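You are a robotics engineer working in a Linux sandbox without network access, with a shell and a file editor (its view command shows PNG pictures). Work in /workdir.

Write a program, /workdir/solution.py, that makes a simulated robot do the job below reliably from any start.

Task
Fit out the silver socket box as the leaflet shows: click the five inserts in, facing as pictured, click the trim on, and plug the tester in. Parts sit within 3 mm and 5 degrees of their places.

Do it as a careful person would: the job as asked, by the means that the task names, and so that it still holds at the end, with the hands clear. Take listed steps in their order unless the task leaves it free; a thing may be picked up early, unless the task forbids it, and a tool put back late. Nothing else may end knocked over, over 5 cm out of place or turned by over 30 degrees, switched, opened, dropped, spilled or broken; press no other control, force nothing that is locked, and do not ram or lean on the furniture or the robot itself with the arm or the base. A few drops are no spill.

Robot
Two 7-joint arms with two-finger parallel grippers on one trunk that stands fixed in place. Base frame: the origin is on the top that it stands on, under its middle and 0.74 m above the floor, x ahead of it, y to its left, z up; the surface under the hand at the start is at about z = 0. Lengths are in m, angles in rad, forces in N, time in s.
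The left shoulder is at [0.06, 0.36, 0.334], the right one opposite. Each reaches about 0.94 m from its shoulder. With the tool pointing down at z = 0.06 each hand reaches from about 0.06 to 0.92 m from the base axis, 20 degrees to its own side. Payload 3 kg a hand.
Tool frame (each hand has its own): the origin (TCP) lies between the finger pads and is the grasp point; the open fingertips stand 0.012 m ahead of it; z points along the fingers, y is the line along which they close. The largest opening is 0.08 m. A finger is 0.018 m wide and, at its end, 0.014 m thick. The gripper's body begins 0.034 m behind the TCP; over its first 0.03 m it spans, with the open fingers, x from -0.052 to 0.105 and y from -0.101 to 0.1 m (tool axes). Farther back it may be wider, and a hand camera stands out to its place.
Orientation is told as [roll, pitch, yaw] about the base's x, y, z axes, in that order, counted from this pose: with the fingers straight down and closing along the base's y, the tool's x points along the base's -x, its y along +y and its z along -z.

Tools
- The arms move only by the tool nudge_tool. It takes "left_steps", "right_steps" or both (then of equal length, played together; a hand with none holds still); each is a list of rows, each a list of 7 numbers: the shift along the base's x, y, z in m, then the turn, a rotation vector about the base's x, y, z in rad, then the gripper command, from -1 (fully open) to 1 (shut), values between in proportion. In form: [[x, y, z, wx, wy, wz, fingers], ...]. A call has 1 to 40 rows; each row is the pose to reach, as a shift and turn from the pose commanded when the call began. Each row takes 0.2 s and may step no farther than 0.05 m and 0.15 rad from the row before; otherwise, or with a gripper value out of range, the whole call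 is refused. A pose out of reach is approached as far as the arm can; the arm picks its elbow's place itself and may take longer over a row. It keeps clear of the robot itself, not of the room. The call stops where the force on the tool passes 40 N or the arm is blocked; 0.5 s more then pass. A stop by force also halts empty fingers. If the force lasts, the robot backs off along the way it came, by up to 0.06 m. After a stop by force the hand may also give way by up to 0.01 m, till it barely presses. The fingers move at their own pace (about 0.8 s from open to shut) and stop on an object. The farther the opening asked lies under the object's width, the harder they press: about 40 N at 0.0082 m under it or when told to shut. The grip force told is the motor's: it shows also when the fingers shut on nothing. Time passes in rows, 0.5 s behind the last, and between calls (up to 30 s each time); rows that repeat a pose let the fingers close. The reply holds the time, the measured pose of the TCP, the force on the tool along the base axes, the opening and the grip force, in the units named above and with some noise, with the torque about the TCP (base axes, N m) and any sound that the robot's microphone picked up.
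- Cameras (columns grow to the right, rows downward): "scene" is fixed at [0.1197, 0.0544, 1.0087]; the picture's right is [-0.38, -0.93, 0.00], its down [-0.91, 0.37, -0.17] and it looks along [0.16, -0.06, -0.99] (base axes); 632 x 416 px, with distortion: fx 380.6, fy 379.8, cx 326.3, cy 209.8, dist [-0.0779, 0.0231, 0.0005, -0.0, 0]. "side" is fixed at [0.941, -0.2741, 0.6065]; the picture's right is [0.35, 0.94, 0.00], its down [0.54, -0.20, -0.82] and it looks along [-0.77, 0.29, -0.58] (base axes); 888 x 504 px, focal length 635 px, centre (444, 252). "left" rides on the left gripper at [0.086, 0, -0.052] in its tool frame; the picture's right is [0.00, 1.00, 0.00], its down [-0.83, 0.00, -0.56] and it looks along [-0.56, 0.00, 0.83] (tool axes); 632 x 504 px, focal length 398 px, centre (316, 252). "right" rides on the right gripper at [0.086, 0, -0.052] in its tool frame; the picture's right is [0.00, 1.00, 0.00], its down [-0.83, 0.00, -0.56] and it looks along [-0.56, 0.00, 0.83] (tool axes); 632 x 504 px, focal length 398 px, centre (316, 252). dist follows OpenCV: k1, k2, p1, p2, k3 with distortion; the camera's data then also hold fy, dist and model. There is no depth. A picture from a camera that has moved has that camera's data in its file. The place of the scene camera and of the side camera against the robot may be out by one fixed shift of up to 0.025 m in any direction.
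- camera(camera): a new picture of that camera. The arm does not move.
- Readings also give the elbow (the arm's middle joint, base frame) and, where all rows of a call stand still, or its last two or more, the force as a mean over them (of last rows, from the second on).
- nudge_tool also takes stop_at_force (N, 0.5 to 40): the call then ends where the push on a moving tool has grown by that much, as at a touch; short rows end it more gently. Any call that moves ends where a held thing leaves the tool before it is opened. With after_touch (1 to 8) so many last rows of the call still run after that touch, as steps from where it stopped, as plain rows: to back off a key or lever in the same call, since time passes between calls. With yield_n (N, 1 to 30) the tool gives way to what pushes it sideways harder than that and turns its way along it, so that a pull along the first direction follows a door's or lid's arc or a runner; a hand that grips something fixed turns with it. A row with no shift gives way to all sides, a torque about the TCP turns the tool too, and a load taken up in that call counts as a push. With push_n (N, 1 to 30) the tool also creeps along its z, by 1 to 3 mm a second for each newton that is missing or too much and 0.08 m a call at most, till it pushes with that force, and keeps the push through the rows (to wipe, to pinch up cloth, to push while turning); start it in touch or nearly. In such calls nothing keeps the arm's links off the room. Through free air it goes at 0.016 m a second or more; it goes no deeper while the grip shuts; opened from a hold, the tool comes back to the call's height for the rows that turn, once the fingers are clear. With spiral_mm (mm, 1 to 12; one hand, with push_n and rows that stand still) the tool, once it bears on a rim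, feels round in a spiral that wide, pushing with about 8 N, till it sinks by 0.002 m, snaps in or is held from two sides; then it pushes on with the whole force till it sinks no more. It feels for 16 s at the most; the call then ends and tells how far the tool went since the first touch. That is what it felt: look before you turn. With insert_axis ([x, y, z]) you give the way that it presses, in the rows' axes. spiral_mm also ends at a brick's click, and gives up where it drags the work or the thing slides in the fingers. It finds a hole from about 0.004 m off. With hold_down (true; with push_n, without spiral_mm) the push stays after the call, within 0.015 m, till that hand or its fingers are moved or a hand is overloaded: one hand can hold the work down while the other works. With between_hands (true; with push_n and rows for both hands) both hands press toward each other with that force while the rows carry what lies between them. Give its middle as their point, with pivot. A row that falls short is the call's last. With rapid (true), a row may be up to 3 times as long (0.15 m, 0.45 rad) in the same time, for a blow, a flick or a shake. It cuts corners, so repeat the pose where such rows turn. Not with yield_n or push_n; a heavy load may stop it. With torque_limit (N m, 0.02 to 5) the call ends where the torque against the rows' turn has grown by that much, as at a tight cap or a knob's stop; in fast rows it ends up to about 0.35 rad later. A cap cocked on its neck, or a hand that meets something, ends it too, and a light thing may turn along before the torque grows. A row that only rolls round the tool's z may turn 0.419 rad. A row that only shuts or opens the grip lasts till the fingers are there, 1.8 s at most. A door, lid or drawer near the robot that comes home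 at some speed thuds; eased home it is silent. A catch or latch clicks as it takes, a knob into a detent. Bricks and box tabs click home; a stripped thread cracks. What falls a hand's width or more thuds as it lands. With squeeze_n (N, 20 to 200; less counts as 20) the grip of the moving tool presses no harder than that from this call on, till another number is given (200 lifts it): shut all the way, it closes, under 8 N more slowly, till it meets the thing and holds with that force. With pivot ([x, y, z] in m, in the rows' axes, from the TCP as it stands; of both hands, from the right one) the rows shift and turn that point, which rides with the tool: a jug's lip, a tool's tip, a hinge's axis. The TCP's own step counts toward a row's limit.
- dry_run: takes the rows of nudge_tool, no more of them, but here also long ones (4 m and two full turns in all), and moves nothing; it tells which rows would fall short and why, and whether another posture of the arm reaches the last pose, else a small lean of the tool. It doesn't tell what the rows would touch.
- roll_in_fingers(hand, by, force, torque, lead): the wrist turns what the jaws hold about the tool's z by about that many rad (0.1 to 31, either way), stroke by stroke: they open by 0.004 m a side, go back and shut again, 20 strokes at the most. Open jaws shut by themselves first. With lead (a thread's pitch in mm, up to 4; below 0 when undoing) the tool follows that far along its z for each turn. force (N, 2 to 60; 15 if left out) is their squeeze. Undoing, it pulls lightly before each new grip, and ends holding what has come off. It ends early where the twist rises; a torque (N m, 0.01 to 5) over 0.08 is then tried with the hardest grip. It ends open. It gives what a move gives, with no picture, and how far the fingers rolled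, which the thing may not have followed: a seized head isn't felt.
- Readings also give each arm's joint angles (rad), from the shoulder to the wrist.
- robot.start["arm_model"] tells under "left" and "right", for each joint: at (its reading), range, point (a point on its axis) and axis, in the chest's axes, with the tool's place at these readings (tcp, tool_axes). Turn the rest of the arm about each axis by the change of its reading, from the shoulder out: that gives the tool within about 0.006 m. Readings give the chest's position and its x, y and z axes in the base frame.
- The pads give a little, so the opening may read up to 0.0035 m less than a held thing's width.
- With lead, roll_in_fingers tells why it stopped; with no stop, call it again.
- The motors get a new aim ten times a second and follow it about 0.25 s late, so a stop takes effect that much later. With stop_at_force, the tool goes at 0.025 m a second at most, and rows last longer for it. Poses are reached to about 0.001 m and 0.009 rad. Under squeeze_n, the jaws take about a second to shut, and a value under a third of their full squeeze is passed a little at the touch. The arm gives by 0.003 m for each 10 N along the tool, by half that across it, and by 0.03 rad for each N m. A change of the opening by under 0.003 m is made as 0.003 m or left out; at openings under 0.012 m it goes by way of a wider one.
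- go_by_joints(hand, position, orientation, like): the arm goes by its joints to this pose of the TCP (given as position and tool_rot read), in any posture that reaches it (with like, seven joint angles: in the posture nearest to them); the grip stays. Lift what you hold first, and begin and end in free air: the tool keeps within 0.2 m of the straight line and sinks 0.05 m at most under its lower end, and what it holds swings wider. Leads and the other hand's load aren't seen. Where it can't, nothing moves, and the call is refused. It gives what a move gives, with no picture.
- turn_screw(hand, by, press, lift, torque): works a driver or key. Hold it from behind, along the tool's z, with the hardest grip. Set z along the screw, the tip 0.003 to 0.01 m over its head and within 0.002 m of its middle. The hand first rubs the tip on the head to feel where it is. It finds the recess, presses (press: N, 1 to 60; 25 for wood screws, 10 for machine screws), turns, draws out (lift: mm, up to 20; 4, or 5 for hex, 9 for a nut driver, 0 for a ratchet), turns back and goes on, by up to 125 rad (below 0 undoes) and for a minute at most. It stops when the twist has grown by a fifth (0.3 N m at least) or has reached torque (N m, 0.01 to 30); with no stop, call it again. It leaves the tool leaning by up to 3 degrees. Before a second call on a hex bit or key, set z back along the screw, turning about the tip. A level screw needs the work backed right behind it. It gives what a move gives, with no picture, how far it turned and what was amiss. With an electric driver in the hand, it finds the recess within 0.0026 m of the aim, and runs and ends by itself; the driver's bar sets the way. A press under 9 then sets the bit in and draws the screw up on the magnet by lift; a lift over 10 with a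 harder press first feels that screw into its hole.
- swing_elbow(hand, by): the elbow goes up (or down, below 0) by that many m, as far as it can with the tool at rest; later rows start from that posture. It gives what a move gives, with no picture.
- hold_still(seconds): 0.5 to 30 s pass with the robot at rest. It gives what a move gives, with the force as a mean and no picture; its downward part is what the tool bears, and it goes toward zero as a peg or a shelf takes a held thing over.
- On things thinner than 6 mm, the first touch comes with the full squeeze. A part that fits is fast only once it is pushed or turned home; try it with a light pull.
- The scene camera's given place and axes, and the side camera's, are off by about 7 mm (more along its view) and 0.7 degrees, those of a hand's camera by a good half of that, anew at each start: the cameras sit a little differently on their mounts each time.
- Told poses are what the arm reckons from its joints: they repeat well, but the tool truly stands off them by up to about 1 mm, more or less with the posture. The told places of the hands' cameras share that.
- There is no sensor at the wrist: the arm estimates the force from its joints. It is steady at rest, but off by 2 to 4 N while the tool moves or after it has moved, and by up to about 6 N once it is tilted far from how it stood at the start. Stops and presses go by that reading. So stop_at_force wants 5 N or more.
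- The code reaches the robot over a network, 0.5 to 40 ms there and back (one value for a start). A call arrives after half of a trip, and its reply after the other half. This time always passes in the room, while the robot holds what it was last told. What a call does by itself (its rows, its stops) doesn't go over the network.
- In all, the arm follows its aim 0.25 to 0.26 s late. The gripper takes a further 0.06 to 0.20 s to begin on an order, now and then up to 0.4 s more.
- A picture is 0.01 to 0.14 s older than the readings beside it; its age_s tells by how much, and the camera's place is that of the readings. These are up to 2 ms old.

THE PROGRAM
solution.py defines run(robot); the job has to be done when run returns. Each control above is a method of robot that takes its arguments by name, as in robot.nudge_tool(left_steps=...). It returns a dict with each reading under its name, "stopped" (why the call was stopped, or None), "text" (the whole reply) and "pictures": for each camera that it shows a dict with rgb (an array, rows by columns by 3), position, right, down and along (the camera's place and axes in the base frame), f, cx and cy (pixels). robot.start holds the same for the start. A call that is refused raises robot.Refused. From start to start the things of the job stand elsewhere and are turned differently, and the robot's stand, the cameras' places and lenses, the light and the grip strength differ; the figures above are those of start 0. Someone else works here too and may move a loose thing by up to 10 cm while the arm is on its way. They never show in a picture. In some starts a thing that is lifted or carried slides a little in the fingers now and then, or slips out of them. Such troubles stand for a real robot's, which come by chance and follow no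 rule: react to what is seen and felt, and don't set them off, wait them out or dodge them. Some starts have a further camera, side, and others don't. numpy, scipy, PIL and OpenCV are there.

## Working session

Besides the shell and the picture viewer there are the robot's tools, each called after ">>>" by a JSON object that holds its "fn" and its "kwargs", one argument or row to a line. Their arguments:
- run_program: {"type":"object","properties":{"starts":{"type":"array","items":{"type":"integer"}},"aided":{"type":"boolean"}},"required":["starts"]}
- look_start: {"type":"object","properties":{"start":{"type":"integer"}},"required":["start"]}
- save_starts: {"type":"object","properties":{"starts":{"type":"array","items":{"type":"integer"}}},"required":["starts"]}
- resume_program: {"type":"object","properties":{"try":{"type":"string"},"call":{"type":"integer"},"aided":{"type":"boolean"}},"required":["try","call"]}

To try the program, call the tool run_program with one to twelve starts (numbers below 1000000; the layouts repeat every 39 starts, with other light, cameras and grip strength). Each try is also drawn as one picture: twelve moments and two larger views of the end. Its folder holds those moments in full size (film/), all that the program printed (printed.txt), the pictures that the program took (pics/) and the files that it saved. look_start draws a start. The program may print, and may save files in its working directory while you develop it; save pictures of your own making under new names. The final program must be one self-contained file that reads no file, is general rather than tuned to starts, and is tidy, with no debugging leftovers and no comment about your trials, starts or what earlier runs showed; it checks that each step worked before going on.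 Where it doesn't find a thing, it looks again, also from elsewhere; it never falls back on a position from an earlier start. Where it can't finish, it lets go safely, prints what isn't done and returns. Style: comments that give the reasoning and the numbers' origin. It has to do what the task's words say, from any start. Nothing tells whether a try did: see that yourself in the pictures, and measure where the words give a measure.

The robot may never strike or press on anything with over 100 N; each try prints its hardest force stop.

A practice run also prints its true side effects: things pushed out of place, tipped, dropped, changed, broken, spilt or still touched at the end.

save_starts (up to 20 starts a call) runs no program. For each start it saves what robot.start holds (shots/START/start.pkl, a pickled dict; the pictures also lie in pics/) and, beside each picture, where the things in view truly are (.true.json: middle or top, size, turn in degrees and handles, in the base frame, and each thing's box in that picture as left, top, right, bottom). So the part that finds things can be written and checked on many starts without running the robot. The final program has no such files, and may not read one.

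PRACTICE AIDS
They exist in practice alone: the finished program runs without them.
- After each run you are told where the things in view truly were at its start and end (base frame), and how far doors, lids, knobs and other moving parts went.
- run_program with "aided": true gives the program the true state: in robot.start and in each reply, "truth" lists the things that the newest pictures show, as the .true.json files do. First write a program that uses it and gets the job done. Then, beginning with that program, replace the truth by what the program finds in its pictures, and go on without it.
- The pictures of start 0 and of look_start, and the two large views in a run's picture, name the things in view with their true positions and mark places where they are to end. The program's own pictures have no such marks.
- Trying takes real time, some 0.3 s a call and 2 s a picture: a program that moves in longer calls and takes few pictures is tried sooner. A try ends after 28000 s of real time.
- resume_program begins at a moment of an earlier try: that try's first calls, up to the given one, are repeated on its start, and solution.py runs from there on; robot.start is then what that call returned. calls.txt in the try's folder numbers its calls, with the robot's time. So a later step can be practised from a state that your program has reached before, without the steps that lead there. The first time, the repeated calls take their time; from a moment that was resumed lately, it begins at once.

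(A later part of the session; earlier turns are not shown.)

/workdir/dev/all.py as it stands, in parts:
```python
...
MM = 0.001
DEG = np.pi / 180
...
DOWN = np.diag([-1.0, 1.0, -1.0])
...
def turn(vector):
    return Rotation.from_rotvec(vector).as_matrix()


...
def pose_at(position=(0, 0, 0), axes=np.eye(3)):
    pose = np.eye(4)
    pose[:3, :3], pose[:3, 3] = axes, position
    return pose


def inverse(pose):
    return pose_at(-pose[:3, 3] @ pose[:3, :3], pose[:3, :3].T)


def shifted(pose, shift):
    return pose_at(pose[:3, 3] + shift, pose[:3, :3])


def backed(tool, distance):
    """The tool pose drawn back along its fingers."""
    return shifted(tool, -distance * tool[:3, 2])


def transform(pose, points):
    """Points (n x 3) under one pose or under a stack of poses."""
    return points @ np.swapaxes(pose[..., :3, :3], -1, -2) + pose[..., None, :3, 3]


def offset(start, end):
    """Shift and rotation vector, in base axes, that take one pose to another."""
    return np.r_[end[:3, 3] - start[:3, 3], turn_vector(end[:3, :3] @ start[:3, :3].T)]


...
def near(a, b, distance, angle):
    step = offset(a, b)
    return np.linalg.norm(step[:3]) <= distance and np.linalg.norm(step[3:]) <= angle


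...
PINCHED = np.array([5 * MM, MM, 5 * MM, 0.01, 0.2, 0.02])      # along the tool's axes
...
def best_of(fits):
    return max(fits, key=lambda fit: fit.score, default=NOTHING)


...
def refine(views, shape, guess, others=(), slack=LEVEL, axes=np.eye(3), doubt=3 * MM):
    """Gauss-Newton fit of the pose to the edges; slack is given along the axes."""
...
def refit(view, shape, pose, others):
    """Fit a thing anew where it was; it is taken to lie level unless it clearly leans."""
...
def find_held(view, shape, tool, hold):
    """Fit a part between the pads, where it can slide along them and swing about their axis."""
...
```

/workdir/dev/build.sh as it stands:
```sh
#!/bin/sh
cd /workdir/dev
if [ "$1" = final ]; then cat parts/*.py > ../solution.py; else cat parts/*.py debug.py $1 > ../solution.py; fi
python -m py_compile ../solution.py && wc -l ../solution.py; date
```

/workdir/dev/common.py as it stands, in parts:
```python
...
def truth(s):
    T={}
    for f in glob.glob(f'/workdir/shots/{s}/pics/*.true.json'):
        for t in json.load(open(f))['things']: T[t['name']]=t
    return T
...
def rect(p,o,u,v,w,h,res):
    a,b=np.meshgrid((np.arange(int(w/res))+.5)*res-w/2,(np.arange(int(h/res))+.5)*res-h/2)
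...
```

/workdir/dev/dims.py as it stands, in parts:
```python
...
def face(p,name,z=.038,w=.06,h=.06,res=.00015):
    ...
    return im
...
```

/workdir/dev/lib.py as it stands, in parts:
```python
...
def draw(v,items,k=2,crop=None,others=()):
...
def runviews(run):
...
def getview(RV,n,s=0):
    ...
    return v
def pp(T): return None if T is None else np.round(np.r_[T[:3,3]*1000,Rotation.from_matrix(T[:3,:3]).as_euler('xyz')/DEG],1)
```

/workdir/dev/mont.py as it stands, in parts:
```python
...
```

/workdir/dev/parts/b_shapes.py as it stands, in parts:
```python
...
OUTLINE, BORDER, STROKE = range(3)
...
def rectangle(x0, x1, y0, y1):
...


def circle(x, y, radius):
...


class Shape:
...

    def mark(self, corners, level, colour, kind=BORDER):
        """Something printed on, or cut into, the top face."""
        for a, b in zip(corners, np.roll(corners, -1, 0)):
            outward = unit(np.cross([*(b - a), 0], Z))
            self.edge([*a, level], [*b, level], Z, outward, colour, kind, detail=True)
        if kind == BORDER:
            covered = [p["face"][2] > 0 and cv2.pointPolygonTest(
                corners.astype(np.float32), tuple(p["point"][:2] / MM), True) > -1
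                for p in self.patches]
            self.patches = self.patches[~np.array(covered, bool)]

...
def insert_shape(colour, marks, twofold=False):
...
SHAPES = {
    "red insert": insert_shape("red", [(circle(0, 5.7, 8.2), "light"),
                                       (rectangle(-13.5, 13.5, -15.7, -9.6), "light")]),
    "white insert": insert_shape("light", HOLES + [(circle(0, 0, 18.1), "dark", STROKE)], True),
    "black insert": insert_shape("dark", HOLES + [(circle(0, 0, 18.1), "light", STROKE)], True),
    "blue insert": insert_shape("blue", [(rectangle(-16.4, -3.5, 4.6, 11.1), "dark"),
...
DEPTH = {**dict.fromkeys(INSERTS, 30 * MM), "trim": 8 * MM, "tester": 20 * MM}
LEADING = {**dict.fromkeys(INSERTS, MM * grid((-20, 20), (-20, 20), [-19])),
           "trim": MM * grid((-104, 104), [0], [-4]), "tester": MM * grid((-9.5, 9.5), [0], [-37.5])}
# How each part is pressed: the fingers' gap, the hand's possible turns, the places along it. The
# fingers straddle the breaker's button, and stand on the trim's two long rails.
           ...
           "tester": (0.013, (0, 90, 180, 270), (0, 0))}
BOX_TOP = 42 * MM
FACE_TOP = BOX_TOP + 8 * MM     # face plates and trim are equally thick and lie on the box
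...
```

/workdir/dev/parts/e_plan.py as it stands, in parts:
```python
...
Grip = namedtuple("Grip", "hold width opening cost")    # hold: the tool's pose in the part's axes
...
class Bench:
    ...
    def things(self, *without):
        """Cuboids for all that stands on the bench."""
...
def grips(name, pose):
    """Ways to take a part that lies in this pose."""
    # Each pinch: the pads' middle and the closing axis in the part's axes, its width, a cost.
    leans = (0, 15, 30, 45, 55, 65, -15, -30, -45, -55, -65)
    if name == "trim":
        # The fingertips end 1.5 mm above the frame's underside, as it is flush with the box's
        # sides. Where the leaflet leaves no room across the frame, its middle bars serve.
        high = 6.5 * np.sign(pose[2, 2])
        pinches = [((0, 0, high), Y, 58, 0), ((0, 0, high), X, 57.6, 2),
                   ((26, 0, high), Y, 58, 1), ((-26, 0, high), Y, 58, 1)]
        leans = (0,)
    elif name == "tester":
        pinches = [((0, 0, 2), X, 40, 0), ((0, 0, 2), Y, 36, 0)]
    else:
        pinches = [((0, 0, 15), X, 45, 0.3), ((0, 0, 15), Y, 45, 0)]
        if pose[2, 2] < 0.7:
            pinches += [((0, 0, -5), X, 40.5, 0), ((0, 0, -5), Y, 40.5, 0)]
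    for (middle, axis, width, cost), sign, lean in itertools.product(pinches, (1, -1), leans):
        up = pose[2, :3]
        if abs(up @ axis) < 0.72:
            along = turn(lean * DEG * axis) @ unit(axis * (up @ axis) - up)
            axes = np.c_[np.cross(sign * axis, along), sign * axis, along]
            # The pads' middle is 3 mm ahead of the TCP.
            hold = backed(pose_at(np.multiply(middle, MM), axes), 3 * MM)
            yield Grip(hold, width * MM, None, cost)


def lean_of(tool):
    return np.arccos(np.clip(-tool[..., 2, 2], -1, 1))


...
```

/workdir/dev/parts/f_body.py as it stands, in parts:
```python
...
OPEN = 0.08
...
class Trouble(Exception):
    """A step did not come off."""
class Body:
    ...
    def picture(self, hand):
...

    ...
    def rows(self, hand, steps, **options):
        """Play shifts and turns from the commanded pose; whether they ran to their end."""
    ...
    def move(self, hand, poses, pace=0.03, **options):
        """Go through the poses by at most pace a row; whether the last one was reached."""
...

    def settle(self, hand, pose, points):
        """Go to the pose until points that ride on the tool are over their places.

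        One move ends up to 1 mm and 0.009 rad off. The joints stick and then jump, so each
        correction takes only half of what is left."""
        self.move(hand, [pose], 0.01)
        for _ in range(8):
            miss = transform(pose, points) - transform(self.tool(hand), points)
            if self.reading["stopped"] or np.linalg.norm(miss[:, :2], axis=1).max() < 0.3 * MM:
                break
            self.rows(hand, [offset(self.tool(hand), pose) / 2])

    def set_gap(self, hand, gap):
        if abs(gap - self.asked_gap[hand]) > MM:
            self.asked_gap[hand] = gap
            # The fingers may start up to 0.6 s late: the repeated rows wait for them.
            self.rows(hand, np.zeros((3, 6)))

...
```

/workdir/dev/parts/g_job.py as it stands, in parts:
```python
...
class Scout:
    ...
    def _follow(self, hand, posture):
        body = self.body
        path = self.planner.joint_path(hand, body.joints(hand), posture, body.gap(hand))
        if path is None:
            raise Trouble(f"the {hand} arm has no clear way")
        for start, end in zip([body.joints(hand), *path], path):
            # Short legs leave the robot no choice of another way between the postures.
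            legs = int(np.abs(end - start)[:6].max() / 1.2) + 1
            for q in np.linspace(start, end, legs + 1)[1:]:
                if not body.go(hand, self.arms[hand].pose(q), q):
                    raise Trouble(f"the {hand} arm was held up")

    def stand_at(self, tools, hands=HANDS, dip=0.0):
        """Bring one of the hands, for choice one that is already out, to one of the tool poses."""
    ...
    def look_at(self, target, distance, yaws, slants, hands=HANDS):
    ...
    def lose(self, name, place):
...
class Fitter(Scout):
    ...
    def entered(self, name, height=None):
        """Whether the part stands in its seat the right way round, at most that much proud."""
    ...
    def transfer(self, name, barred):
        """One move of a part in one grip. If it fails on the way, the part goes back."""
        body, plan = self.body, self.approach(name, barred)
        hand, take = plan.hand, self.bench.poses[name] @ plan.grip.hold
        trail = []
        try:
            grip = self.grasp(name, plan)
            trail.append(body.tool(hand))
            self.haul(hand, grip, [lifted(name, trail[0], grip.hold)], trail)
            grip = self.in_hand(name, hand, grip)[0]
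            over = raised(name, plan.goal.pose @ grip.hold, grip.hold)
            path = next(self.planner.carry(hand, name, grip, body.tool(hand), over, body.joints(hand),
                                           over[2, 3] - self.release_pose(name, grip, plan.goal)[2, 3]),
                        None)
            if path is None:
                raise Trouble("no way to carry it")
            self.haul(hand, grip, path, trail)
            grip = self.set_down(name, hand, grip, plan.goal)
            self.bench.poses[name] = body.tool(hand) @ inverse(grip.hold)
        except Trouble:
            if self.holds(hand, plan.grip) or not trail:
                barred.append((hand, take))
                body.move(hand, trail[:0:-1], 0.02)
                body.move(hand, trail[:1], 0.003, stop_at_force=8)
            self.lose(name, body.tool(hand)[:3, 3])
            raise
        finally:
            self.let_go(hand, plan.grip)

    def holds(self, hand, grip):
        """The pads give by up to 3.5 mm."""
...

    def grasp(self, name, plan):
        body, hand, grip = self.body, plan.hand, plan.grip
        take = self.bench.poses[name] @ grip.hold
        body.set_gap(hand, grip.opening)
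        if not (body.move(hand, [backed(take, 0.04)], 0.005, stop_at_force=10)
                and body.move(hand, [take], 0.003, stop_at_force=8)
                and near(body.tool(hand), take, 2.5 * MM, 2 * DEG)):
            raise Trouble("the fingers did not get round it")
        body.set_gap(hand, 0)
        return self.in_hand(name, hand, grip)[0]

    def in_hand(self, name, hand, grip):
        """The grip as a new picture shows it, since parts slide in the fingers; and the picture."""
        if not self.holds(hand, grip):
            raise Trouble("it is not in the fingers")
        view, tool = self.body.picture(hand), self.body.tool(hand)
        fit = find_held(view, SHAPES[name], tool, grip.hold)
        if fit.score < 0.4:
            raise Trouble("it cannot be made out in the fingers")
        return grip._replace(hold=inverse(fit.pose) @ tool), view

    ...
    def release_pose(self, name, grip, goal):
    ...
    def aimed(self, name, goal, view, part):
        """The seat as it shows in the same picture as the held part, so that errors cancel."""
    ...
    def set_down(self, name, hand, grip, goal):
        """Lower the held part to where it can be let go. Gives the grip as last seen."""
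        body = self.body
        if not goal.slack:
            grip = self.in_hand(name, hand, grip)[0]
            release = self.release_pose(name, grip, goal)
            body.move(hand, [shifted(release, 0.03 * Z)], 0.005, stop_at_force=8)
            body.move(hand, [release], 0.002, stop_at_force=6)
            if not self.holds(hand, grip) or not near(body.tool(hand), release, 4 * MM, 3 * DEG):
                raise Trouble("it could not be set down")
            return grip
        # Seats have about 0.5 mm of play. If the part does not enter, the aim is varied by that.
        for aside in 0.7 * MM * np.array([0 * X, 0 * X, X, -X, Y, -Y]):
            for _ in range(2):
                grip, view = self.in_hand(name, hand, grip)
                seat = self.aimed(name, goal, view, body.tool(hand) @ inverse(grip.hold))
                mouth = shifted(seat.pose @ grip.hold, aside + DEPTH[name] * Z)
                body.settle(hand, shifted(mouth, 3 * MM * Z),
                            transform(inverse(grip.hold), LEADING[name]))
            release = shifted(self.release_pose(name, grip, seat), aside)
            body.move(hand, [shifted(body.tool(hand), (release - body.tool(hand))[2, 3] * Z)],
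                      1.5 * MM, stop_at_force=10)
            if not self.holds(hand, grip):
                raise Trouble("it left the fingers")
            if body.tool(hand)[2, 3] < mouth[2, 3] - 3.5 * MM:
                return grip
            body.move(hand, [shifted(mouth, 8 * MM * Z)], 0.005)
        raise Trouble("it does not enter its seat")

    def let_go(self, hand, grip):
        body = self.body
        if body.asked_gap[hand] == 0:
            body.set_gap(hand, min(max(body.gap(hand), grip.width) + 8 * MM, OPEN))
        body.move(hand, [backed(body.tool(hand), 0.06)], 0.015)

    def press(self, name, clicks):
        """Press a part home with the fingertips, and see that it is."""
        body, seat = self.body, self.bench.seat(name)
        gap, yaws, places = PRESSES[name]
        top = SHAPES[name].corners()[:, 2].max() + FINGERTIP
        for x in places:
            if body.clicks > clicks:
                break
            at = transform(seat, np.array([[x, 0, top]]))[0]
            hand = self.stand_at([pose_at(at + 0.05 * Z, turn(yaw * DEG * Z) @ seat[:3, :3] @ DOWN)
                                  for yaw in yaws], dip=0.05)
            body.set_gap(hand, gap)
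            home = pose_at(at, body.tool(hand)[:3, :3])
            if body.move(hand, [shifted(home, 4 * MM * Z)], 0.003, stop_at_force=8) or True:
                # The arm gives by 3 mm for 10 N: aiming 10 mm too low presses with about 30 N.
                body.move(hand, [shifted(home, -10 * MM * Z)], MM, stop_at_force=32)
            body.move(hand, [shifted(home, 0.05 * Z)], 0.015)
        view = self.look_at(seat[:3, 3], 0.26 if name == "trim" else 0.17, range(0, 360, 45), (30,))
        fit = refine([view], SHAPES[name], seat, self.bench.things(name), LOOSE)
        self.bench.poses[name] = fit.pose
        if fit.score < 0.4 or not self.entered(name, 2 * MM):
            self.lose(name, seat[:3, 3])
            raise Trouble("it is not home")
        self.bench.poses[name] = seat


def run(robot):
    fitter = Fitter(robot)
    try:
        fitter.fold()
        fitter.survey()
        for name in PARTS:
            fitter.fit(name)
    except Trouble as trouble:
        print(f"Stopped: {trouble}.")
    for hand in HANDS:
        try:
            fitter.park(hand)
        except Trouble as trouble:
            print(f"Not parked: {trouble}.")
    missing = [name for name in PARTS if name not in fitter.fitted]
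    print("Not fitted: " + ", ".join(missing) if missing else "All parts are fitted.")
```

```bash
cd /workdir/dev; python - <<'EOF'
p='parts/f_body.py';s=open(p).read()
a=s.index("    def settle");b=s.index("    def set_gap")
s=s[:a]+'''    def settle(self, hand, pose, points):
        """Correct the tool until points that ride on it are over their places for the pose.

        A move ends up to 1 mm and 0.009 rad off. The joints stick and then jump, so each
        correction takes only half of what is left."""
        for _ in range(6):
            miss = transform(pose, points) - transform(self.tool(hand), points)
            if self.reading["stopped"] or np.abs(miss[:, :2]).max() < 0.35 * MM:
                break
            self.rows(hand, [offset(self.tool(hand), pose) * [0.5, 0.5, 0, 0.5, 0.5, 0.5]])

    def withdraw(self, hand, distance):
        """Draw the tool back along its fingers; a jolt just before may stop the first tries."""
        pose = backed(self.tool(hand), distance)
        return any(self.move(hand, [pose], 0.01) for _ in range(4))

'''+s[b:]
open(p,'w').write(s)

p='parts/b_shapes.py';s=open(p).read()
a=s.index("# How each part is pressed");b=s.index("BOX_TOP = 42")
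s=s[:a]+s[b:]
open(p,'w').write(s)

p='parts/e_plan.py';s=open(p).read()
s=s.replace('''def lean_of(''','''def pushing_grips(name):
    """Upright grips for pushing a part home: the fingertips then end 2 mm over the box."""
    height, width = {"trim": (10, 58), "tester": (10, 36)}.get(name, (25, 45))
    return [Grip(pose_at(height * MM * Z, turn(yaw * Z) @ DOWN), width * MM, (width + 8) * MM, 0)
            for yaw in (0, np.pi)]


def lean_of(''')
s=s.replace("        high = 6.5 *","        high = 7 *").replace("end 1.5 mm above the frame","end 2 mm above the frame")
open(p,'w').write(s)

p='parts/g_job.py';s=open(p).read()
a=s.index("            for _ in range(2):\n                grip, view");b=s.index("            release = shifted(self.release_pose(name, grip, seat)")
s=s[:a]+'''            for _ in range(2):
                grip, view = self.in_hand(name, hand, grip)
                seat = self.aimed(name, goal, view, body.tool(hand) @ inverse(grip.hold))
                mouth = shifted(seat.pose @ grip.hold, aside + DEPTH[name] * Z)
                poised = shifted(mouth, 3 * MM * Z)
                if not near(body.tool(hand), poised, 1.5 * MM, DEG):
                    body.move(hand, [poised], 4 * MM, stop_at_force=8)
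            body.settle(hand, poised, transform(inverse(grip.hold), LEADING[name]))
'''+s[b:]
s=s.replace("1.5 * MM, stop_at_force=10)","1.2 * MM, stop_at_force=14)")
s=s.replace("        body.move(hand, [backed(body.tool(hand), 0.06)], 0.015)","        body.withdraw(hand, 0.06)")
a=s.index("    def press");b=s.index("def run(")
s=s[:a]+'''    def press(self, name, clicks):
        """Push a part home that has entered its seat, and see that it is.

        It is pushed in the grip: under flat fingertips the arm would hit the stop hard when the
        clips let it in."""
        body, bench, seat = self.body, self.bench, self.bench.seat(name)
        choices = pushing_grips(name)
        hand = self.stand_at([backed(seat @ grip.hold, 0.06) for grip in choices], dip=0.07)
        grip = min(choices, key=lambda g: np.linalg.norm(offset(body.tool(hand), seat @ g.hold)))
        body.set_gap(hand, OPEN)
        self.check_seated(name, body.picture(hand), DEPTH[name] - 1.5 * MM)
        # Before it clicks, a part rests at least 1 mm proud.
        take = shifted(seat @ grip.hold, max(bench.poses[name][2, 3] - seat[2, 3], MM) * Z)
        try:
            self.close_on(hand, take, grip)
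            # Push fits take up to 25 N, and the reading may be 4 N off.
            for force in (31, 36):
                self.push(hand, seat @ grip.hold, force)
                if body.clicks > clicks:
                    break
            else:
                self.try_pull(hand)
                self.push(hand, seat @ grip.hold, force)
        finally:
            self.let_go(hand, grip)
        distance = 0.26 if name == "trim" else 0.17
        self.check_seated(name, self.look_at(seat[:3, 3], distance, range(0, 360, 45), [30]), 2 * MM)
        bench.poses[name] = seat

    def push(self, hand, home, force):
        """Bear down slowly up to the force; the arm gives by 3 to 4 mm for each 10 N."""
        tool = self.body.tool(hand)
        aim = shifted(tool, (home[2, 3] - tool[2, 3] - force * 0.45 * MM) * Z)
        if self.body.move(hand, [aim], 0.5 * MM, stop_at_force=force):
            self.body.rows(hand, [offset(aim, self.body.tool(hand)) * [0, 0, 1, 0, 0, 0]])

    def try_pull(self, hand):
        """A part that is fast holds the hand back, with 7 N at the most."""
        height = self.body.tool(hand)[2, 3]
        self.body.rows(hand, np.outer((0.7, 1.4, 2), np.r_[MM * Z, 0, 0, 0]))
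        if self.body.tool(hand)[2, 3] > height + 0.7 * MM:
            raise Trouble("it has not clicked in")

    def check_seated(self, name, view, height):
        bench = self.bench
        fit = best_of(refit(view, SHAPES[name], guess, bench.things(name))
                      for guess in (bench.seat(name), bench.poses[name]))
        bench.poses[name] = fit.pose
        if fit.score < 0.4 or not self.entered(name, height):
            self.lose(name, fit.pose[:3, 3])
            raise Trouble("it does not sit in its place")


'''+s[b:]
a=s.index("    def grasp");b=s.index("    def in_hand")
s=s[:a]+'''    def close_on(self, hand, take, grip):
        body = self.body
        body.set_gap(hand, grip.opening)
        if not (body.move(hand, [backed(take, 0.035)], 0.005, stop_at_force=10)
                and body.move(hand, [take], 0.003, stop_at_force=8)
                and near(body.tool(hand), take, 2.5 * MM, 2 * DEG)):
            raise Trouble("the fingers did not get round it")
        body.set_gap(hand, 0)
        if not self.holds(hand, grip):
            raise Trouble("the fingers did not close on it")

'''+s[b:]
s=s.replace('''            grip = self.grasp(name, plan)
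''','''            self.close_on(hand, take, plan.grip)
            grip = self.in_hand(name, hand, plan.grip)[0]
''')
s=s.replace('''        if path is None:
            raise Trouble(f"the {hand} arm has no clear way")''','''        if path is None:
            body.move(hand, [backed(body.tool(hand), 0.03)], 0.005, stop_at_force=8)
            raise Trouble(f"the {hand} arm has no clear way")''')
open(p,'w').write(s)
p='parts/b_shapes.py';s=open(p).read()
s=s.replace('''    "red insert": insert_shape("red", [(circle(0, 5.7, 8.2), "light"),
                                       (rectangle(-13.5, 13.5, -15.7, -9.6), "light")]),''','''    "red insert": insert_shape("red", [(circle(0, 5.7, 8.2), "light", BORDER, 1),
                                       (rectangle(-13.5, 13.5, -15.7, -9.6), "light")]),''')
s=s.replace('''    def mark(self, corners, level, colour, kind=BORDER):
        """Something printed on, or cut into, the top face."""
''','''    def mark(self, corners, level, colour, kind=BORDER, proud=0.0):
        """Something printed on, or cut into, the top face."""
        level += proud
''')
open(p,'w').write(s)
EOF
cat > lg.sh <<'EOF'
#!/bin/sh
# lg.sh run [from-pattern]: condensed log
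awk -v p="${2:-.}" '$0~p{on=1} on' /workdir/runs/$1*/log.txt | grep -v '^       true \|go_by.*  dq 0.0\| camera ' | sed 's/stopped in row \([0-9]*\) ([a-z]* hand): the force on the tool changed.*tool got/TOUCH r\1/; s/; the commanded pose is now the measured one//; s/  */ /g; s/(0.[0-9]s)//' | cut -c1-170
EOF
chmod +x lg.sh; ./build.sh
```

```text
1811 ../solution.py
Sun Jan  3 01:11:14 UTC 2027
```

>>> {"fn": "run_program", "kwargs": {
  "starts": [1],
  "aided": true
}}

```text
start 1: the program ran to its end; ended at 1061 s after 688 calls; force stops 0; side effects: none; picture: runs/017_start1/film.png
truly, at the start (base frame, m): red breaker insert middle [0.217, 0.018, 0.019], turned -131.0 degrees; white socket insert middle [0.494, 0.037, 0.019], turned 27.0 degrees; black socket insert middle [0.131, -0.037, 0.019], turned 167.0 degrees; blue charger insert middle [0.397, 0.332, 0.019], turned 81.0 degrees; green network insert middle [0.216, 0.254, 0.019], turned -141.0 degrees; black trim frame middle [0.398, 0.101, 0.016], turned -98.0 degrees; yellow socket tester middle [0.421, -0.231, 0.018], turned 12.0 degrees; socket box leaflet middle [0.654, 0.149, 0.133], turned -89.0 degrees; trim rest middle [0.398, 0.101, 0.006], turned -98.0 degrees
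truly, at the end (base frame, m): red breaker insert middle [0.3, 0.179, 0.031], turned -90.0 degrees; white socket insert middle [0.3, 0.127, 0.031], turned 90.0 degrees; black socket insert middle [0.3, 0.075, 0.031], turned 90.0 degrees; blue charger insert middle [0.3, 0.023, 0.031], turned -90.0 degrees; green network insert middle [0.3, -0.029, 0.031], turned -90.0 degrees; black trim frame middle [0.3, 0.075, 0.046], turned -90.0 degrees; yellow socket tester middle [0.43, -0.228, 0.018], turned 0.0 degrees
blue insert: it does not enter its seat
tester: it does not enter its seat
tester: it does not enter its seat
tester: the fingers have less room than it seemed
tester: the fingers did not get round it
tester: no way to carry it
tester: no way to carry it
tester: it does not enter its seat
tester: the fingers have less room than it seemed
tester: it does not enter its seat
tester: the fingers did not get round it
tester: no way to carry it
Stopped: the tester could not be fitted.
Not fitted: tester
```

```bash
cd /workdir/dev; ./lg.sh 017 '===== blue' | head -42; echo ...; ./lg.sh 017 '===== trim' | head -85
```

```text
===== blue insert
next_move blue insert right take [396. 331.8 37. 179.9 0. -98.6] goal [300.4 22.4 31.2 -0. -0. -89.8] slack 0.018000000000000002 open 0.061 
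refit blue insert 0.83 [397.7 331.5 18.7 0.1 0.1 80.4] d[ 1.7 -0.2 -0.3 -0. 0. -1. ] 
 #144 t245 nudge r [396.4 331.5 112.1] [ 0.1 0.1 81.4] F [-0.6 -0.5 -1.3] gap 60.8 
 #145 t248 nudge r [397.5 331.6 71.6] [ 0.1 0.1 80.4] F [-0.5 1. -0.1] gap 60.8 
 #146 t251 nudge r [397.9 331. 36. ] [ 0.1 0.1 80.4] F [ 1.4 -0.1 -0.8] gap 60.8 
 #147 t252 nudge r [397.9 331.9 36.4] [ 0.1 0.1 80.4] F [1.2 0. 0.4] gap 44.2 
find_held blue insert 0.80 d[-0.5 -0.9 -0.7 -0.4 0.4 0.6] 
 #149 t254 nudge r [397.9 331.2 105. ] [ 0.1 0. 80.4] F [ 0.4 0. -0.7] gap 44.2 
find_held blue insert 0.82 d[-0.2 -0.1 -0.4 0. -0. 0.2] 
 #151 t260 nudge r [313.7 64.2 103.9] [ -0.3 -0.4 -114.3] F [ 0.1 -0.1 -2.9] gap 44.2 
 #152 t261 nudge r [301.5 23.4 103.8] [ -0.4 -0.5 -88.8] F [-0.2 -0.8 -0.6] gap 44.2 
find_held blue insert 0.70 d[-0.1 -0.2 -0.4 0.2 0.1 0.4] 
aimed [-1.1 0.1 0. -0. -0. -0.1] 
 #154 t263 nudge r [300.1 23.5 81.3] [ -0.4 -0.5 -88.8] F [ 0.9 0.9 -0.8] gap 44.2 
find_held blue insert 0.68 d[-0.2 -0.2 0. 0.1 -0.1 -0. ] 
aimed [-0. -0.2 0. -0. -0. -0. ] 
 #156 t264 nudge r [301.8 23.6 80.8] [ 0.2 -0.4 -88.3] F [ 1. 1.1 -1.4] gap 44.2 
 #157 t264 nudge r [301.8 23.5 80.8] [ 0.1 -0.4 -88.4] F [ 0.9 1.2 -1.5] gap 44.2 
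 #158 t266 nudge r [301.2 23.6 76.5] [ -0.4 -0.7 -88.6] F [-1.5 0.5 2.4] gap 44.2 TOUCH r8 
 #159 t267 nudge r [302.7 22.7 85.6] [ 0.1 -0.7 -88.6] F [-0.3 0.2 -1.9] gap 44.2 
find_held blue insert 0.71 d[ 0.1 -0. -0.1 0.1 -0.3 0.1] 
aimed [-0. -0.1 0. -0. -0. -0. ] 
 #161 t268 nudge r [301.2 23.6 80.3] [ 0. -0.2 -88.5] F [ 0.2 -0.1 -2.1] gap 44.2 
find_held blue insert 0.67 d[ 0.1 -0.2 0. -0. -0.2 0.1] 
aimed [-0. -0. 0. -0. -0. -0.] 
 #163 t269 nudge r [301.6 23.2 80.4] [ 0. 0.3 -88.6] F [ 0.7 -0.4 -1.6] gap 44.2 
 #164 t270 nudge r [302.2 23.5 79.7] [ 0. -0.1 -88.1] F [-0.4 0. -1.9] gap 44.2 
 #165 t271 nudge r [302.2 23.3 79.7] [ 0. 0. -88.2] F [-0.2 -0.1 -1.7] gap 44.2 
 #166 t271 nudge r [302.4 22.4 80.7] [ 0. 0. -88.3] F [ 0.1 -0.2 -1.3] gap 44.2 
 #167 t272 nudge r [302.1 22.9 80.1] [ 0. 0. -88.7] F [-0.4 0.2 -0.7] gap 44.2 
 #168 t274 nudge r [300.7 24. 75.9] [ 0. -0.1 -88.9] F [ 0. -0.8 -0.5] gap 44.2 TOUCH r9 
 #169 t275 nudge r [303.1 22.2 85.3] [ -0.1 0.4 -87.9] F [-1.1 0. -2.1] gap 44.2 
find_held blue insert 0.70 d[-0.1 -0.1 -0.3 0. -0.5 0. ] 
aimed [-0. 0.3 -0. 0. -0. -0. ] 
 #171 t276 nudge r [302.7 23.7 80.6] [ -0.1 0.4 -88.4] F [-0.9 0.3 -1.5] gap 44.2 
find_held blue insert 0.68 d[-0.1 0.3 0. 0.1 0.4 0.1] 
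aimed [-0. -0.1 0. -0. -0. -0. ] 
 #173 t277 nudge r [302.8 23.6 80.6] [ -0.1 0.4 -88.4] F [-0.9 0.4 -1.5] gap 44.2 
 #174 t278 nudge r [301.5 23.3 80.3] [ 0.4 0.4 -88.4] F [-0.8 -0.2 -0.5] gap 44.2 
 #175 t279 nudge r [302.5 23.6 80.9] [ 0. 0. -88.4] F [-0.6 0.1 -2.1] gap 44.2 
 #176 t281 nudge r [301.4 23.8 76.8] [ 0.1 0. -88.5] F [-1.9 -0.9 1.8] gap 44.2 TOUCH r8 
...
===== trim
next_move trim right take [ 399.4 100.6 24.1 -180. 0. -98.6] goal [300.1 74.4 46.2 0. 0. 90.2] slack 0.003 open 0.074 
refit trim 0.87 [398.7 101. 15.4 0. 0.1 81.5] d[-0.7 0.4 1.2 -0.1 0. 0.1] 
 #281 t445 nudge r [399.6 100.1 99.1] [-0.1 0.1 81.4] F [-0.5 0.3 -0.5] gap 73.9 
 #282 t447 nudge r [398.5 101.5 60.3] [-0.1 0.1 81.4] F [-0.8 1.1 -1.2] gap 73.9 
 #283 t450 nudge r [398.8 100.4 24.9] [ 0. 0.2 81.4] F [-0.7 1.5 0.1] gap 73.9 
 #284 t452 nudge r [398.7 100.7 25.2] [ 0.2 0.2 81.5] F [-1.3 0. -0.6] gap 57.1 
find_held trim 0.78 d[-0.5 -0.6 -0.9 -0.4 -0.3 -0.1] 
 #286 t453 nudge r [398.5 100.6 81.3] [ 0.3 0.2 81.5] F [-0.6 0.8 -1.7] gap 57.1 
find_held trim 0.86 d[-0. -0. -0.1 -0.1 0. 0. ] 
 #288 t459 nudge r [300.1 74.2 81.1] [-0.4 0.1 90.4] F [-0.1 1. -0.1] gap 57.1 
find_held trim 0.79 d[ 0.1 -0. 0.2 0. -0. 0. ] 
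aimed [ 0.8 0.2 0.5 -0. 0. -0.5] 
 #290 t461 nudge r [300.3 73.9 67.1] [-0.4 0.6 89.4] F [-0.1 -0.2 -0.4] gap 57.1 
find_held trim 0.71 d[-0.9 0.1 0.3 -0. 0.2 -0. ] 
aimed [ 0.6 0. 0.2 0. 0. -0.4] 
 #292 t462 nudge r [300.3 73.9 67.3] [-0.7 0.2 89.8] F [-0.9 -0.1 -1.6] gap 57.1 
 #293 t462 nudge r [300.1 73.8 67.9] [-0.7 0.2 89.8] F [-0.7 0.4 -1. ] gap 57.1 
 #294 t463 nudge r [300. 73. 67.6] [-0.7 0.2 89.8] F [-0.6 0.7 -0.8] gap 57.1 
 #295 t466 nudge r [300.2 74. 56.5] [-0.2 0.1 89.8] F [1. 2.5 3.4] gap 57.1 
 #296 t468 nudge r [300.2 74.1 56.4] [-0.1 0.2 89.8] F [0.4 0.1 0.1] gap 66.1 
 #297 t470 nudge r [299.1 72.8 115.9] [-0.6 0.1 89.8] F [ 0.1 0.6 -1.1] gap 66.1 
 #299 t472 nudge r [300.1 74.1 116.1] [ 0. 0.2 90.3] F [-0.1 0.6 -0.5] gap 80.1 
refit trim 0.91 [300.5 75.2 46.1 -0. -0.2 -90.2] d[ 0.4 0.8 -0. -0.1 0. -0.5] 
refit trim 0.91 [300.5 75.2 46.1 0. 0.2 89.8] d[-0.3 -0.2 -0.9 -0.3 -0.4 -0. ] 
 #301 t473 nudge r [300.1 74.1 116. ] [ 0. 0.2 90.3] F [-0.2 0.6 -0.5] gap 66.1 
 #302 t475 nudge r [300.6 74. 92. ] [ 0. 0.2 90.3] F [ 0.2 0.7 -0.8] gap 66.1 
 #303 t478 nudge r [299.8 74.6 57.3] [ 0. -0.3 90.2] F [-0.8 0.2 -0.6] gap 66.1 
 #304 t479 nudge r [300.2 74.7 57.4] [ 0. -0.3 90.2] F [-0.2 0.6 -0.1] gap 56.8 
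 #305 t485 nudge r [300.4 74.9 56.1] [ 0. -0.3 90.2] F [-1. 1.2 0.3] gap 56.8 TOUCH r26 HEARD snap 
 #306 t486 nudge r [300.4 74.9 56. ] [ 0. -0.3 90.2] F [-0.7 1.1 -0.4] gap 65.8 
 #307 t488 nudge r [299.9 74.3 115.6] [ 0. -0.3 90.2] F [0. 0.3 0.1] gap 65.8 
 #309 t491 nudge r [300.3 26.3 212.9] [ 0.1 4.2 89.9] F [-0.5 -0.7 -0.2] gap 79.8 
refit trim 0.94 [299.8 75.2 44.4 0. -0.1 -90.2] d[-0.3 0.9 -1.8 -0. -0. -0.5] 
refit trim 0.94 [299.8 75.2 44.4 -0. 0.1 89.8] d[-0.7 0. -1.8 0.1 -0. -0. ] 
===== tester
next_move tester right take [ 425.1 -246.8 19.7 179.9 -55. 103. ] goal [299.9 126.4 67.6 -0. -0. -89.8] slack 0.006 open 0.056 
refit stand 0.92 [ 241.5 -142.9 10.8 0. -0. 89.6] d[-3.4 4.7 -1.5 -0. -0. -0.5] 
refit tester 0.86 [ 421.7 -241.7 14.6 90. -0. 11.3] d[-2.4 0.7 -3.3 0. 0. -1.6] 
 #313 t496 nudge r [ 439.2 -306.3 62.5] [ 0.1 54.9 -76.9] F [-0.7 0.5 0.8] gap 55.7 
 #314 t498 nudge r [ 427.9 -273.9 36.4] [ 0. 55. -78.9] F [-1. 0.2 0.7] gap 55.7 
 #315 t501 nudge r [ 421.8 -246.2 16.8] [ 0. 55. -78.9] F [-0.9 -0.1 0.5] gap 55.7 
 #316 t502 nudge r [ 422.7 -246.2 16.7] [ -0.1 55.1 -78.8] F [-1.2 -0.4 -0.7] gap 40.0 
find_held tester 0.65 d[ 2.1 -1.5 -3.4 -0.7 -11.6 -0.1] 
 #318 t504 nudge r [ 426.6 -269. 87.8] [ -0.1 55.2 -78.8] F [ 0.5 -0.5 -0.5] gap 40.0 
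find_held tester 0.78 d[ 1.1 -0.1 -1.5 0.2 1.5 0. ] 
 #320 t512 nudge r [344.2 -19.4 99.7] [-0.4 4.3 84.9] F [-0.2 0.3 -2. ] gap 40.0 
 #321 t517 nudge r [296.3 125. 106.9] [ -0.2 -24.7 -179.9] F [-0.2 0.6 -1.5] gap 40.0 
find_held tester 0.78 d[ 0.2 0.4 0.1 -0.2 0.3 -0. ] 
aimed [-0.1 1. 0.7 -0. -0. -0.1] 
 #323 t519 nudge r [295.9 125.8 93.1] [ -0.7 -25.3 -179.8] F [ 0.3 0.1 -1.3] gap 40.0 
find_held tester 0.80 d[-0.1 0. 0.1 -0.1 0.1 -0.3] 
aimed [ 0.1 0.9 0.6 -0. -0. -0.1] 
 #325 t521 nudge r [296. 126. 91.9] [ -0.7 -25.3 -179.8] F [-0.1 1. -0.8] gap 40.0 TOUCH r7 
 #326 t522 nudge r [295.7 126. 97.5] [ -0.6 -25.8 179.7] F [ 1.1 -0.5 -2. ] gap 40.0 
find_held tester 0.80 d[-0.1 0.2 0. -0.1 -0. 0. ] 
aimed [ 0.1 0.8 0.5 -0. -0. -0.1] 
 #328 t523 nudge r [295.9 126.3 93.6] [ -0.7 -25.3 179.7] F [-0.1 1.1 -0.9] gap 40.0 
find_held tester 0.80 d[ 0.5 -0. -0.5 -0.1 0.2 -0.2] 
aimed [ 0.4 0.9 0.8 -0. -0. -0.1] 
 #330 t525 nudge r [296.3 126.2 91.7] [ -0.2 -25.3 179.4] F [ 0.8 -0.4 -1.1] gap 40.0 TOUCH r7 
 #331 t526 nudge r [295.6 125.8 98.2] [ -0.7 -25.3 179.2] F [ 0.3 0. -1.3] gap 40.0 
find_held tester 0.81 d[-0.2 -0.1 -0.1 0.1 -0.1 -0.1] 
aimed [ 0.1 0.7 0.7 -0. -0. -0.1] 
 #333 t527 nudge r [296.9 126.7 92.6] [ -0.8 -25.3 179.7] F [ 0.8 0.4 -1.7] gap 40.0 
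find_held tester 0.79 d[-0.1 -0.1 0.4 -0.1 0.2 0.1] 
aimed [ 0.2 0.7 0.6 -0. -0. -0.1] 
 #335 t528 nudge r [296.8 126.6 92.6] [ -0.8 -25.3 179.7] F [ 0.9 0.3 -1.7] gap 40.0 
 #336 t528 nudge r [296.8 125.8 92.4] [ -0.7 -25.3 179.2] F [ 0.4 0.6 -2.1] gap 40.0 
 #337 t529 nudge r [295.4 125.8 92.4] [ -0.7 -25.8 179.7] F [ 0.5 0.6 -1.3] gap 40.0 
 #338 t530 nudge r [296.9 126. 92.6] [ -0.3 -25.4 179.1] F [ 0.4 0.3 -2.6] gap 40.0 
 #339 t531 nudge r [296.6 125.9 92.9] [ -0.3 -25.5 179.2] F [ 1.1 0.8 -2.9] gap 40.0 
 #340 t532 nudge r [297. 125.7 91.5] [ 0. -25.5 179. ] F [ 0.9 0.2 -0.8] gap 40.0 TOUCH r6 
 #341 t533 nudge r [296.6 126.1 97.9] [ -0.9 -25.5 179.4] F [-0.2 -0.6 -2.5] gap 40.0 
find_held tester 0.79 d[-0.1 -0.2 -0.1 -0.1 -0.3 -0.1] 
aimed [-0.1 1.4 0.9 -0. -0. -0.1] 
 #343 t534 nudge r [294.8 126.7 94. ] [ -0.9 -25.5 179.4] F [ 0.2 0.6 -1.2] gap 40.0 
find_held tester 0.80 d[-0.2 0.1 0.6 -0.1 -0.1 0.2] 
aimed [-0. 0.9 0.5 -0. -0. -0.1] 
 #345 t535 nudge r [294.8 126.7 93.9] [ -0.9 -25.5 179.9] F [ 0.5 0.2 -1.5] gap 40.0 
 #346 t536 nudge r [295.6 125.7 93.4] [ -0.9 -25. 179.4] F [ 0.8 0.7 -1.9] gap 40.0 
 #347 t538 nudge r [295.7 126.2 91.5] [ -0.7 -25. 179.3] F [-0.5 -0.2 -0.7] gap 40.0 TOUCH r7 
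 #348 t539 nudge r [295.8 125.6 98. ] [ -0.6 -25.5 179.7] F [-0.6 0.2 -2.6] gap 40.0 
find_held tester 0.80 d[-0. -0.1 -0.5 0.2 -0.2 0.1] 
aimed [ 0. 0.8 0.6 -0. -0. -0.1] 
```

```bash
cd /workdir/dev; awk '/===== tester/{on=1} on' ../runs/017_start1/log.txt | grep -B1 'true yellow' | grep -v '^--' | head -24 | cut -c1-110; cat > t3.py <<'EOF'
from lib import *
RV=runviews('017');ims=[]
for n,k0,ks in (('blue insert',148,[148,155]),('tester',317,[317,319,322,324])):
    v=getview(RV,k0,1);hold=inverse(v.bench.poses[n])@v.tool
    for k in ks:
        v=getview(RV,k,1)
        f=find_held(v,SHAPES[n],v.tool,hold);hold=inverse(f.pose)@v.tool;print(k,n,f.score,pp(inverse(v.tool)@f.pose))
        ims.append(draw(v,[(n,f.pose)]+[('white insert',v.bench.poses['white insert'])]*(k>320),2)[:620,370:890])
cv2.imwrite('../v/a.png',np.vstack([np.hstack(ims[::2]),np.hstack(ims[1::2])]))
EOF
python t3.py
```

```text
  #316 t502 nudge r [ 422.7 -246.2   16.7] [ -0.1  55.1 -78.8] F [-1.2 -0.4 -0.7] gap 40.0   
       true yellow socket tester (0.419, -0.231, 0.018, 11.0, 90)
  #318 t504 nudge r [ 426.6 -269.    87.8] [ -0.1  55.2 -78.8] F [ 0.5 -0.5 -0.5] gap 40.0   
       true yellow socket tester (0.423, -0.254, 0.089, 11.0, 90)
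  #320 t512 nudge r [344.2 -19.4  99.7] [-0.4  4.3 84.9] F [-0.2  0.3 -2. ] gap 40.0   
       true yellow socket tester (0.343, -0.03, 0.089, 175.0, 39)
  #321 t517 nudge r [296.3 125.  106.9] [  -0.2  -24.7 -179.9] F [-0.2  0.6 -1.5] gap 40.0   
       true yellow socket tester (0.3, 0.125, 0.093, -90.0, 10)
  #323 t519 nudge r [295.9 125.8  93.1] [  -0.7  -25.3 -179.8] F [ 0.3  0.1 -1.3] gap 40.0   
       true yellow socket tester (0.299, 0.126, 0.079, -90.0, 10)
  #325 t521 nudge r [296.  126.   91.9] [  -0.7  -25.3 -179.8] F [-0.1  1.  -0.8] gap 40.0 stopped in row 7 (r
       true yellow socket tester (0.299, 0.126, 0.078, -90.0, 10)
  #326 t522 nudge r [295.7 126.   97.5] [ -0.6 -25.8 179.7] F [ 1.1 -0.5 -2. ] gap 40.0   
       true yellow socket tester (0.299, 0.126, 0.083, -91.0, 9)
  #328 t523 nudge r [295.9 126.3  93.6] [ -0.7 -25.3 179.7] F [-0.1  1.1 -0.9] gap 40.0   
       true yellow socket tester (0.299, 0.127, 0.079, -91.0, 10)
  #330 t525 nudge r [296.3 126.2  91.7] [ -0.2 -25.3 179.4] F [ 0.8 -0.4 -1.1] gap 40.0 stopped in row 7 (righ
       true yellow socket tester (0.3, 0.127, 0.077, -91.0, 10)
  #331 t526 nudge r [295.6 125.8  98.2] [ -0.7 -25.3 179.2] F [ 0.3  0.  -1.3] gap 40.0   
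       true yellow socket tester (0.299, 0.126, 0.084, -91.0, 10)
  #333 t527 nudge r [296.9 126.7  92.6] [ -0.8 -25.3 179.7] F [ 0.8  0.4 -1.7] gap 40.0   
       true yellow socket tester (0.3, 0.127, 0.078, -91.0, 10)
  #336 t528 nudge r [296.8 125.8  92.4] [ -0.7 -25.3 179.2] F [ 0.4  0.6 -2.1] gap 40.0   
       true yellow socket tester (0.3, 0.126, 0.078, -91.0, 10)
148 blue insert 0.8023567720814763 [  -0.5   -0.9   17.3 -179.6   -0.5 -179.4]
155 blue insert 0.6836690839505012 [  -1.    -1.3   16.6 -179.7   -0.5 -178.9]
317 tester 0.7440649982532043 [   3.4   -1.4    4.8 -142.4    0.4   90. ]
319 tester 0.8352811588588476 [   3.1   -1.2    4.4 -142.6    0.1   90.2]
322 tester 0.9044626592354192 [   3.5   -0.8    3.5 -143.3    0.2   90.3]
324 tester 0.8853907096267509 [   3.4   -0.8    3.5 -143.6    0.3   90. ]
```

View /workdir/v/a.png

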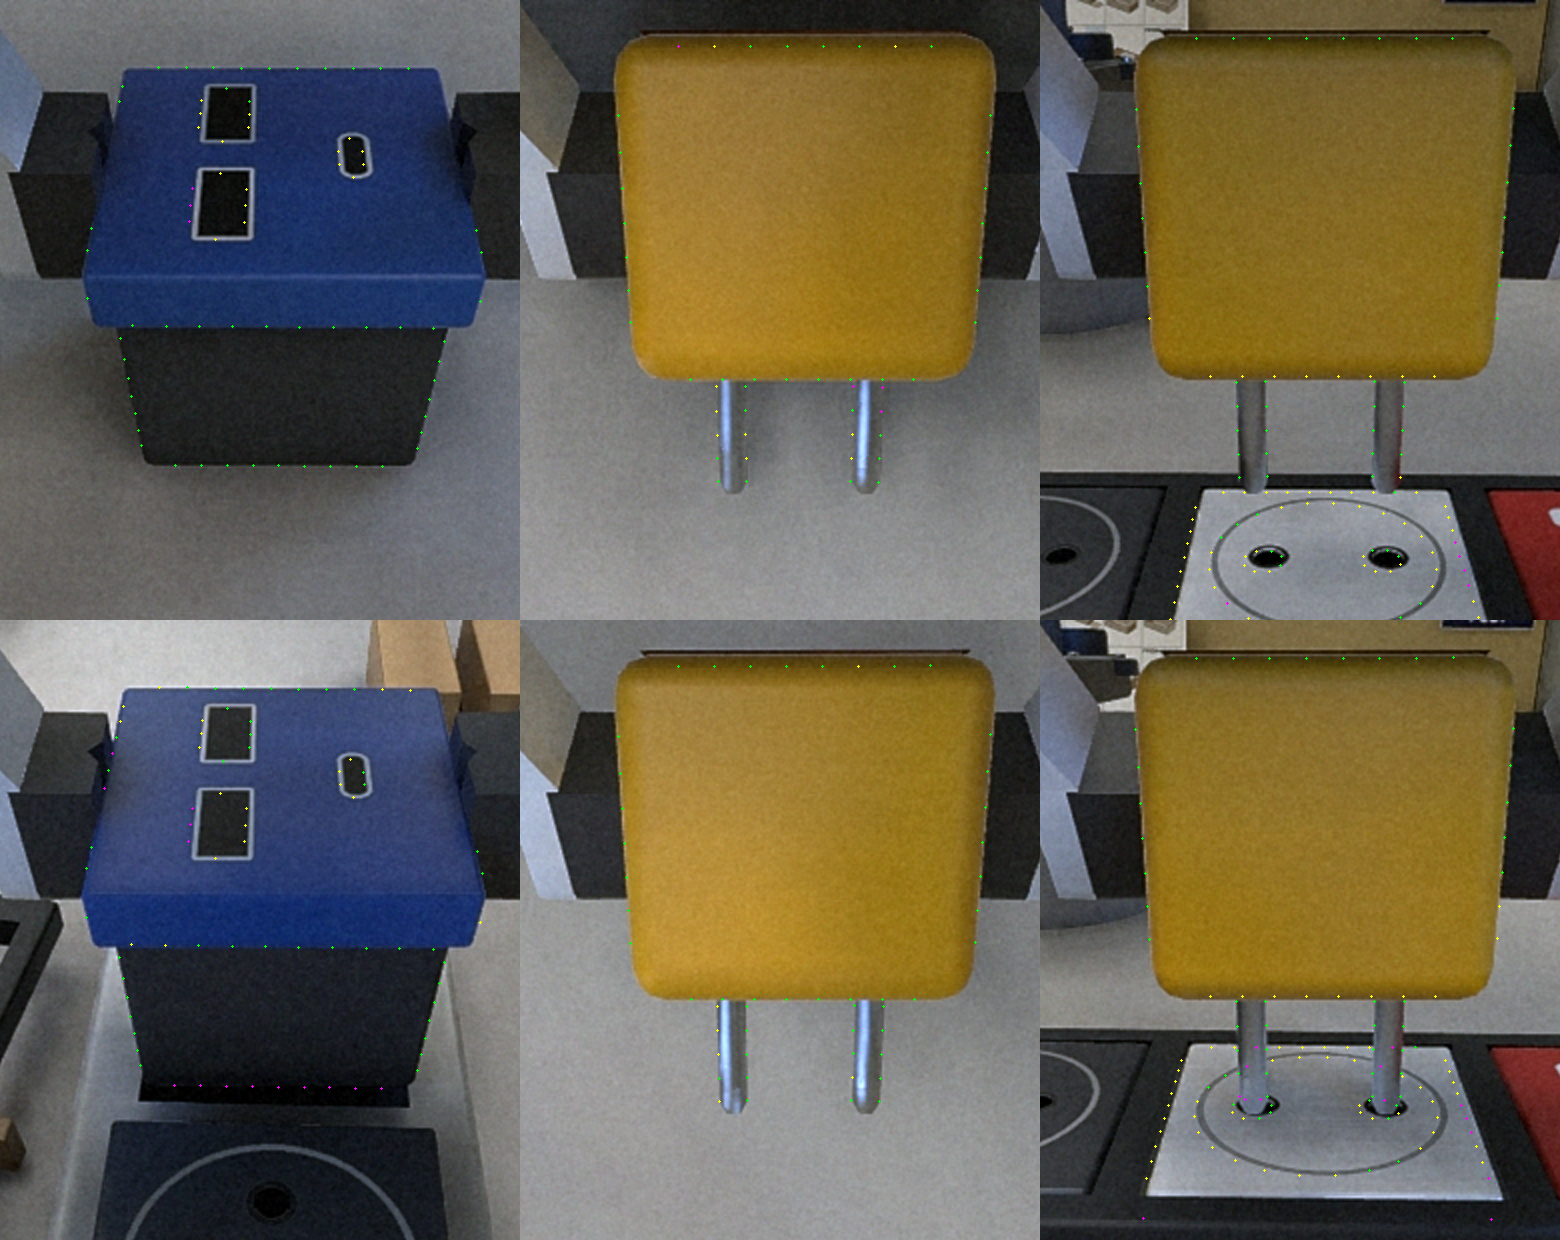

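```bash
cd /workdir/dev; python -c "
from common import *
print(truth(0)['yellow socket tester'],truth(0)['black trim frame'])"
cat > t3.py <<'EOF'
from lib import *
RV=runviews('017');ims=[]
import re
L=open(glob.glob('../runs/017*/log.txt')[0]).read()
held=[(int(a),b) for a,b in re.findall(r'#(\d+) camera \w+\n(?:       true.*\n)*find_held ([a-z ]+) 0',L)]
print(held[:45])
def face(v,pose,o,u,w,size=.052):
    p=dict(rgb=np.clip(255*(np.clip(v.rgb,0,9)/1.8)**.7,0,255).astype(np.uint8),position=v.eye,right=v.pose[:3,0],down=v.pose[:3,1],along=v.pose[:3,2],f=v.f,cx=v.centre[0],cy=v.centre[1])
    im=rect(p,transform(pose,np.array([o]))[0],pose[:3,:3]@u,pose[:3,:3]@w,size,size,.0001)
    for k in range(10,520,50): im[k,:8]=im[:8,k]=(255,0,0);im[k,257:263]=im[257:263,k]=(0,255,255)
    return im[:,:,::-1]
for n in ('red insert','blue insert','green insert','white insert','black insert'):
    k=[a for a,b in held if b==n][0];v=getview(RV,k,1);f=refine([v],SHAPES[n],v.bench.poses[n],(),PINCHED,v.tool[:3,:3])
    ims.append(face(v,f.pose,[0,0,.019],X,-Y))
v=getview(RV,312,1);ims.append(draw(v,[('tester',v.bench.poses['tester'])],3,520))
cv2.imwrite('../v/a.png',np.vstack([np.hstack(ims[:3]),np.hstack(ims[3:])]))
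EOF
python t3.py
```

```text
{'name': 'yellow socket tester', 'centre': [0.187, 0.076, 0.018], 'size': [0.04, 0.036, 0.055], 'yaw': 76.0, 'tilt': 90, 'foot_top_z': [0.0, 0.036]} {'name': 'black trim frame', 'centre': [0.399, -0.055, 0.016], 'size': [0.272, 0.058, 0.008], 'yaw': -93.0, 'tilt': 0, 'foot_top_z': [0.012, 0.02]}
[(36, 'red insert'), (38, 'red insert'), (40, 'red insert'), (42, 'red insert'), (69, 'white insert'), (71, 'white insert'), (73, 'white insert'), (75, 'white insert'), (107, 'black insert'), (109, 'black insert'), (111, 'black insert'), (113, 'black insert'), (148, 'blue insert'), (150, 'blue insert'), (153, 'blue insert'), (155, 'blue insert'), (160, 'blue insert'), (162, 'blue insert'), (170, 'blue insert'), (172, 'blue insert'), (178, 'blue insert'), (180, 'blue insert'), (183, 'blue insert'), (185, 'blue insert'), (190, 'blue insert'), (192, 'blue insert'), (216, 'blue insert'), (218, 'blue insert'), (221, 'blue insert'), (223, 'blue insert'), (252, 'green insert'), (254, 'green insert'), (256, 'green insert'), (258, 'green insert'), (285, 'trim'), (287, 'trim'), (289, 'trim'), (291, 'trim'), (317, 'tester'), (319, 'tester'), (322, 'tester'), (324, 'tester'), (327, 'tester'), (329, 'tester'), (332, 'tester')]
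```

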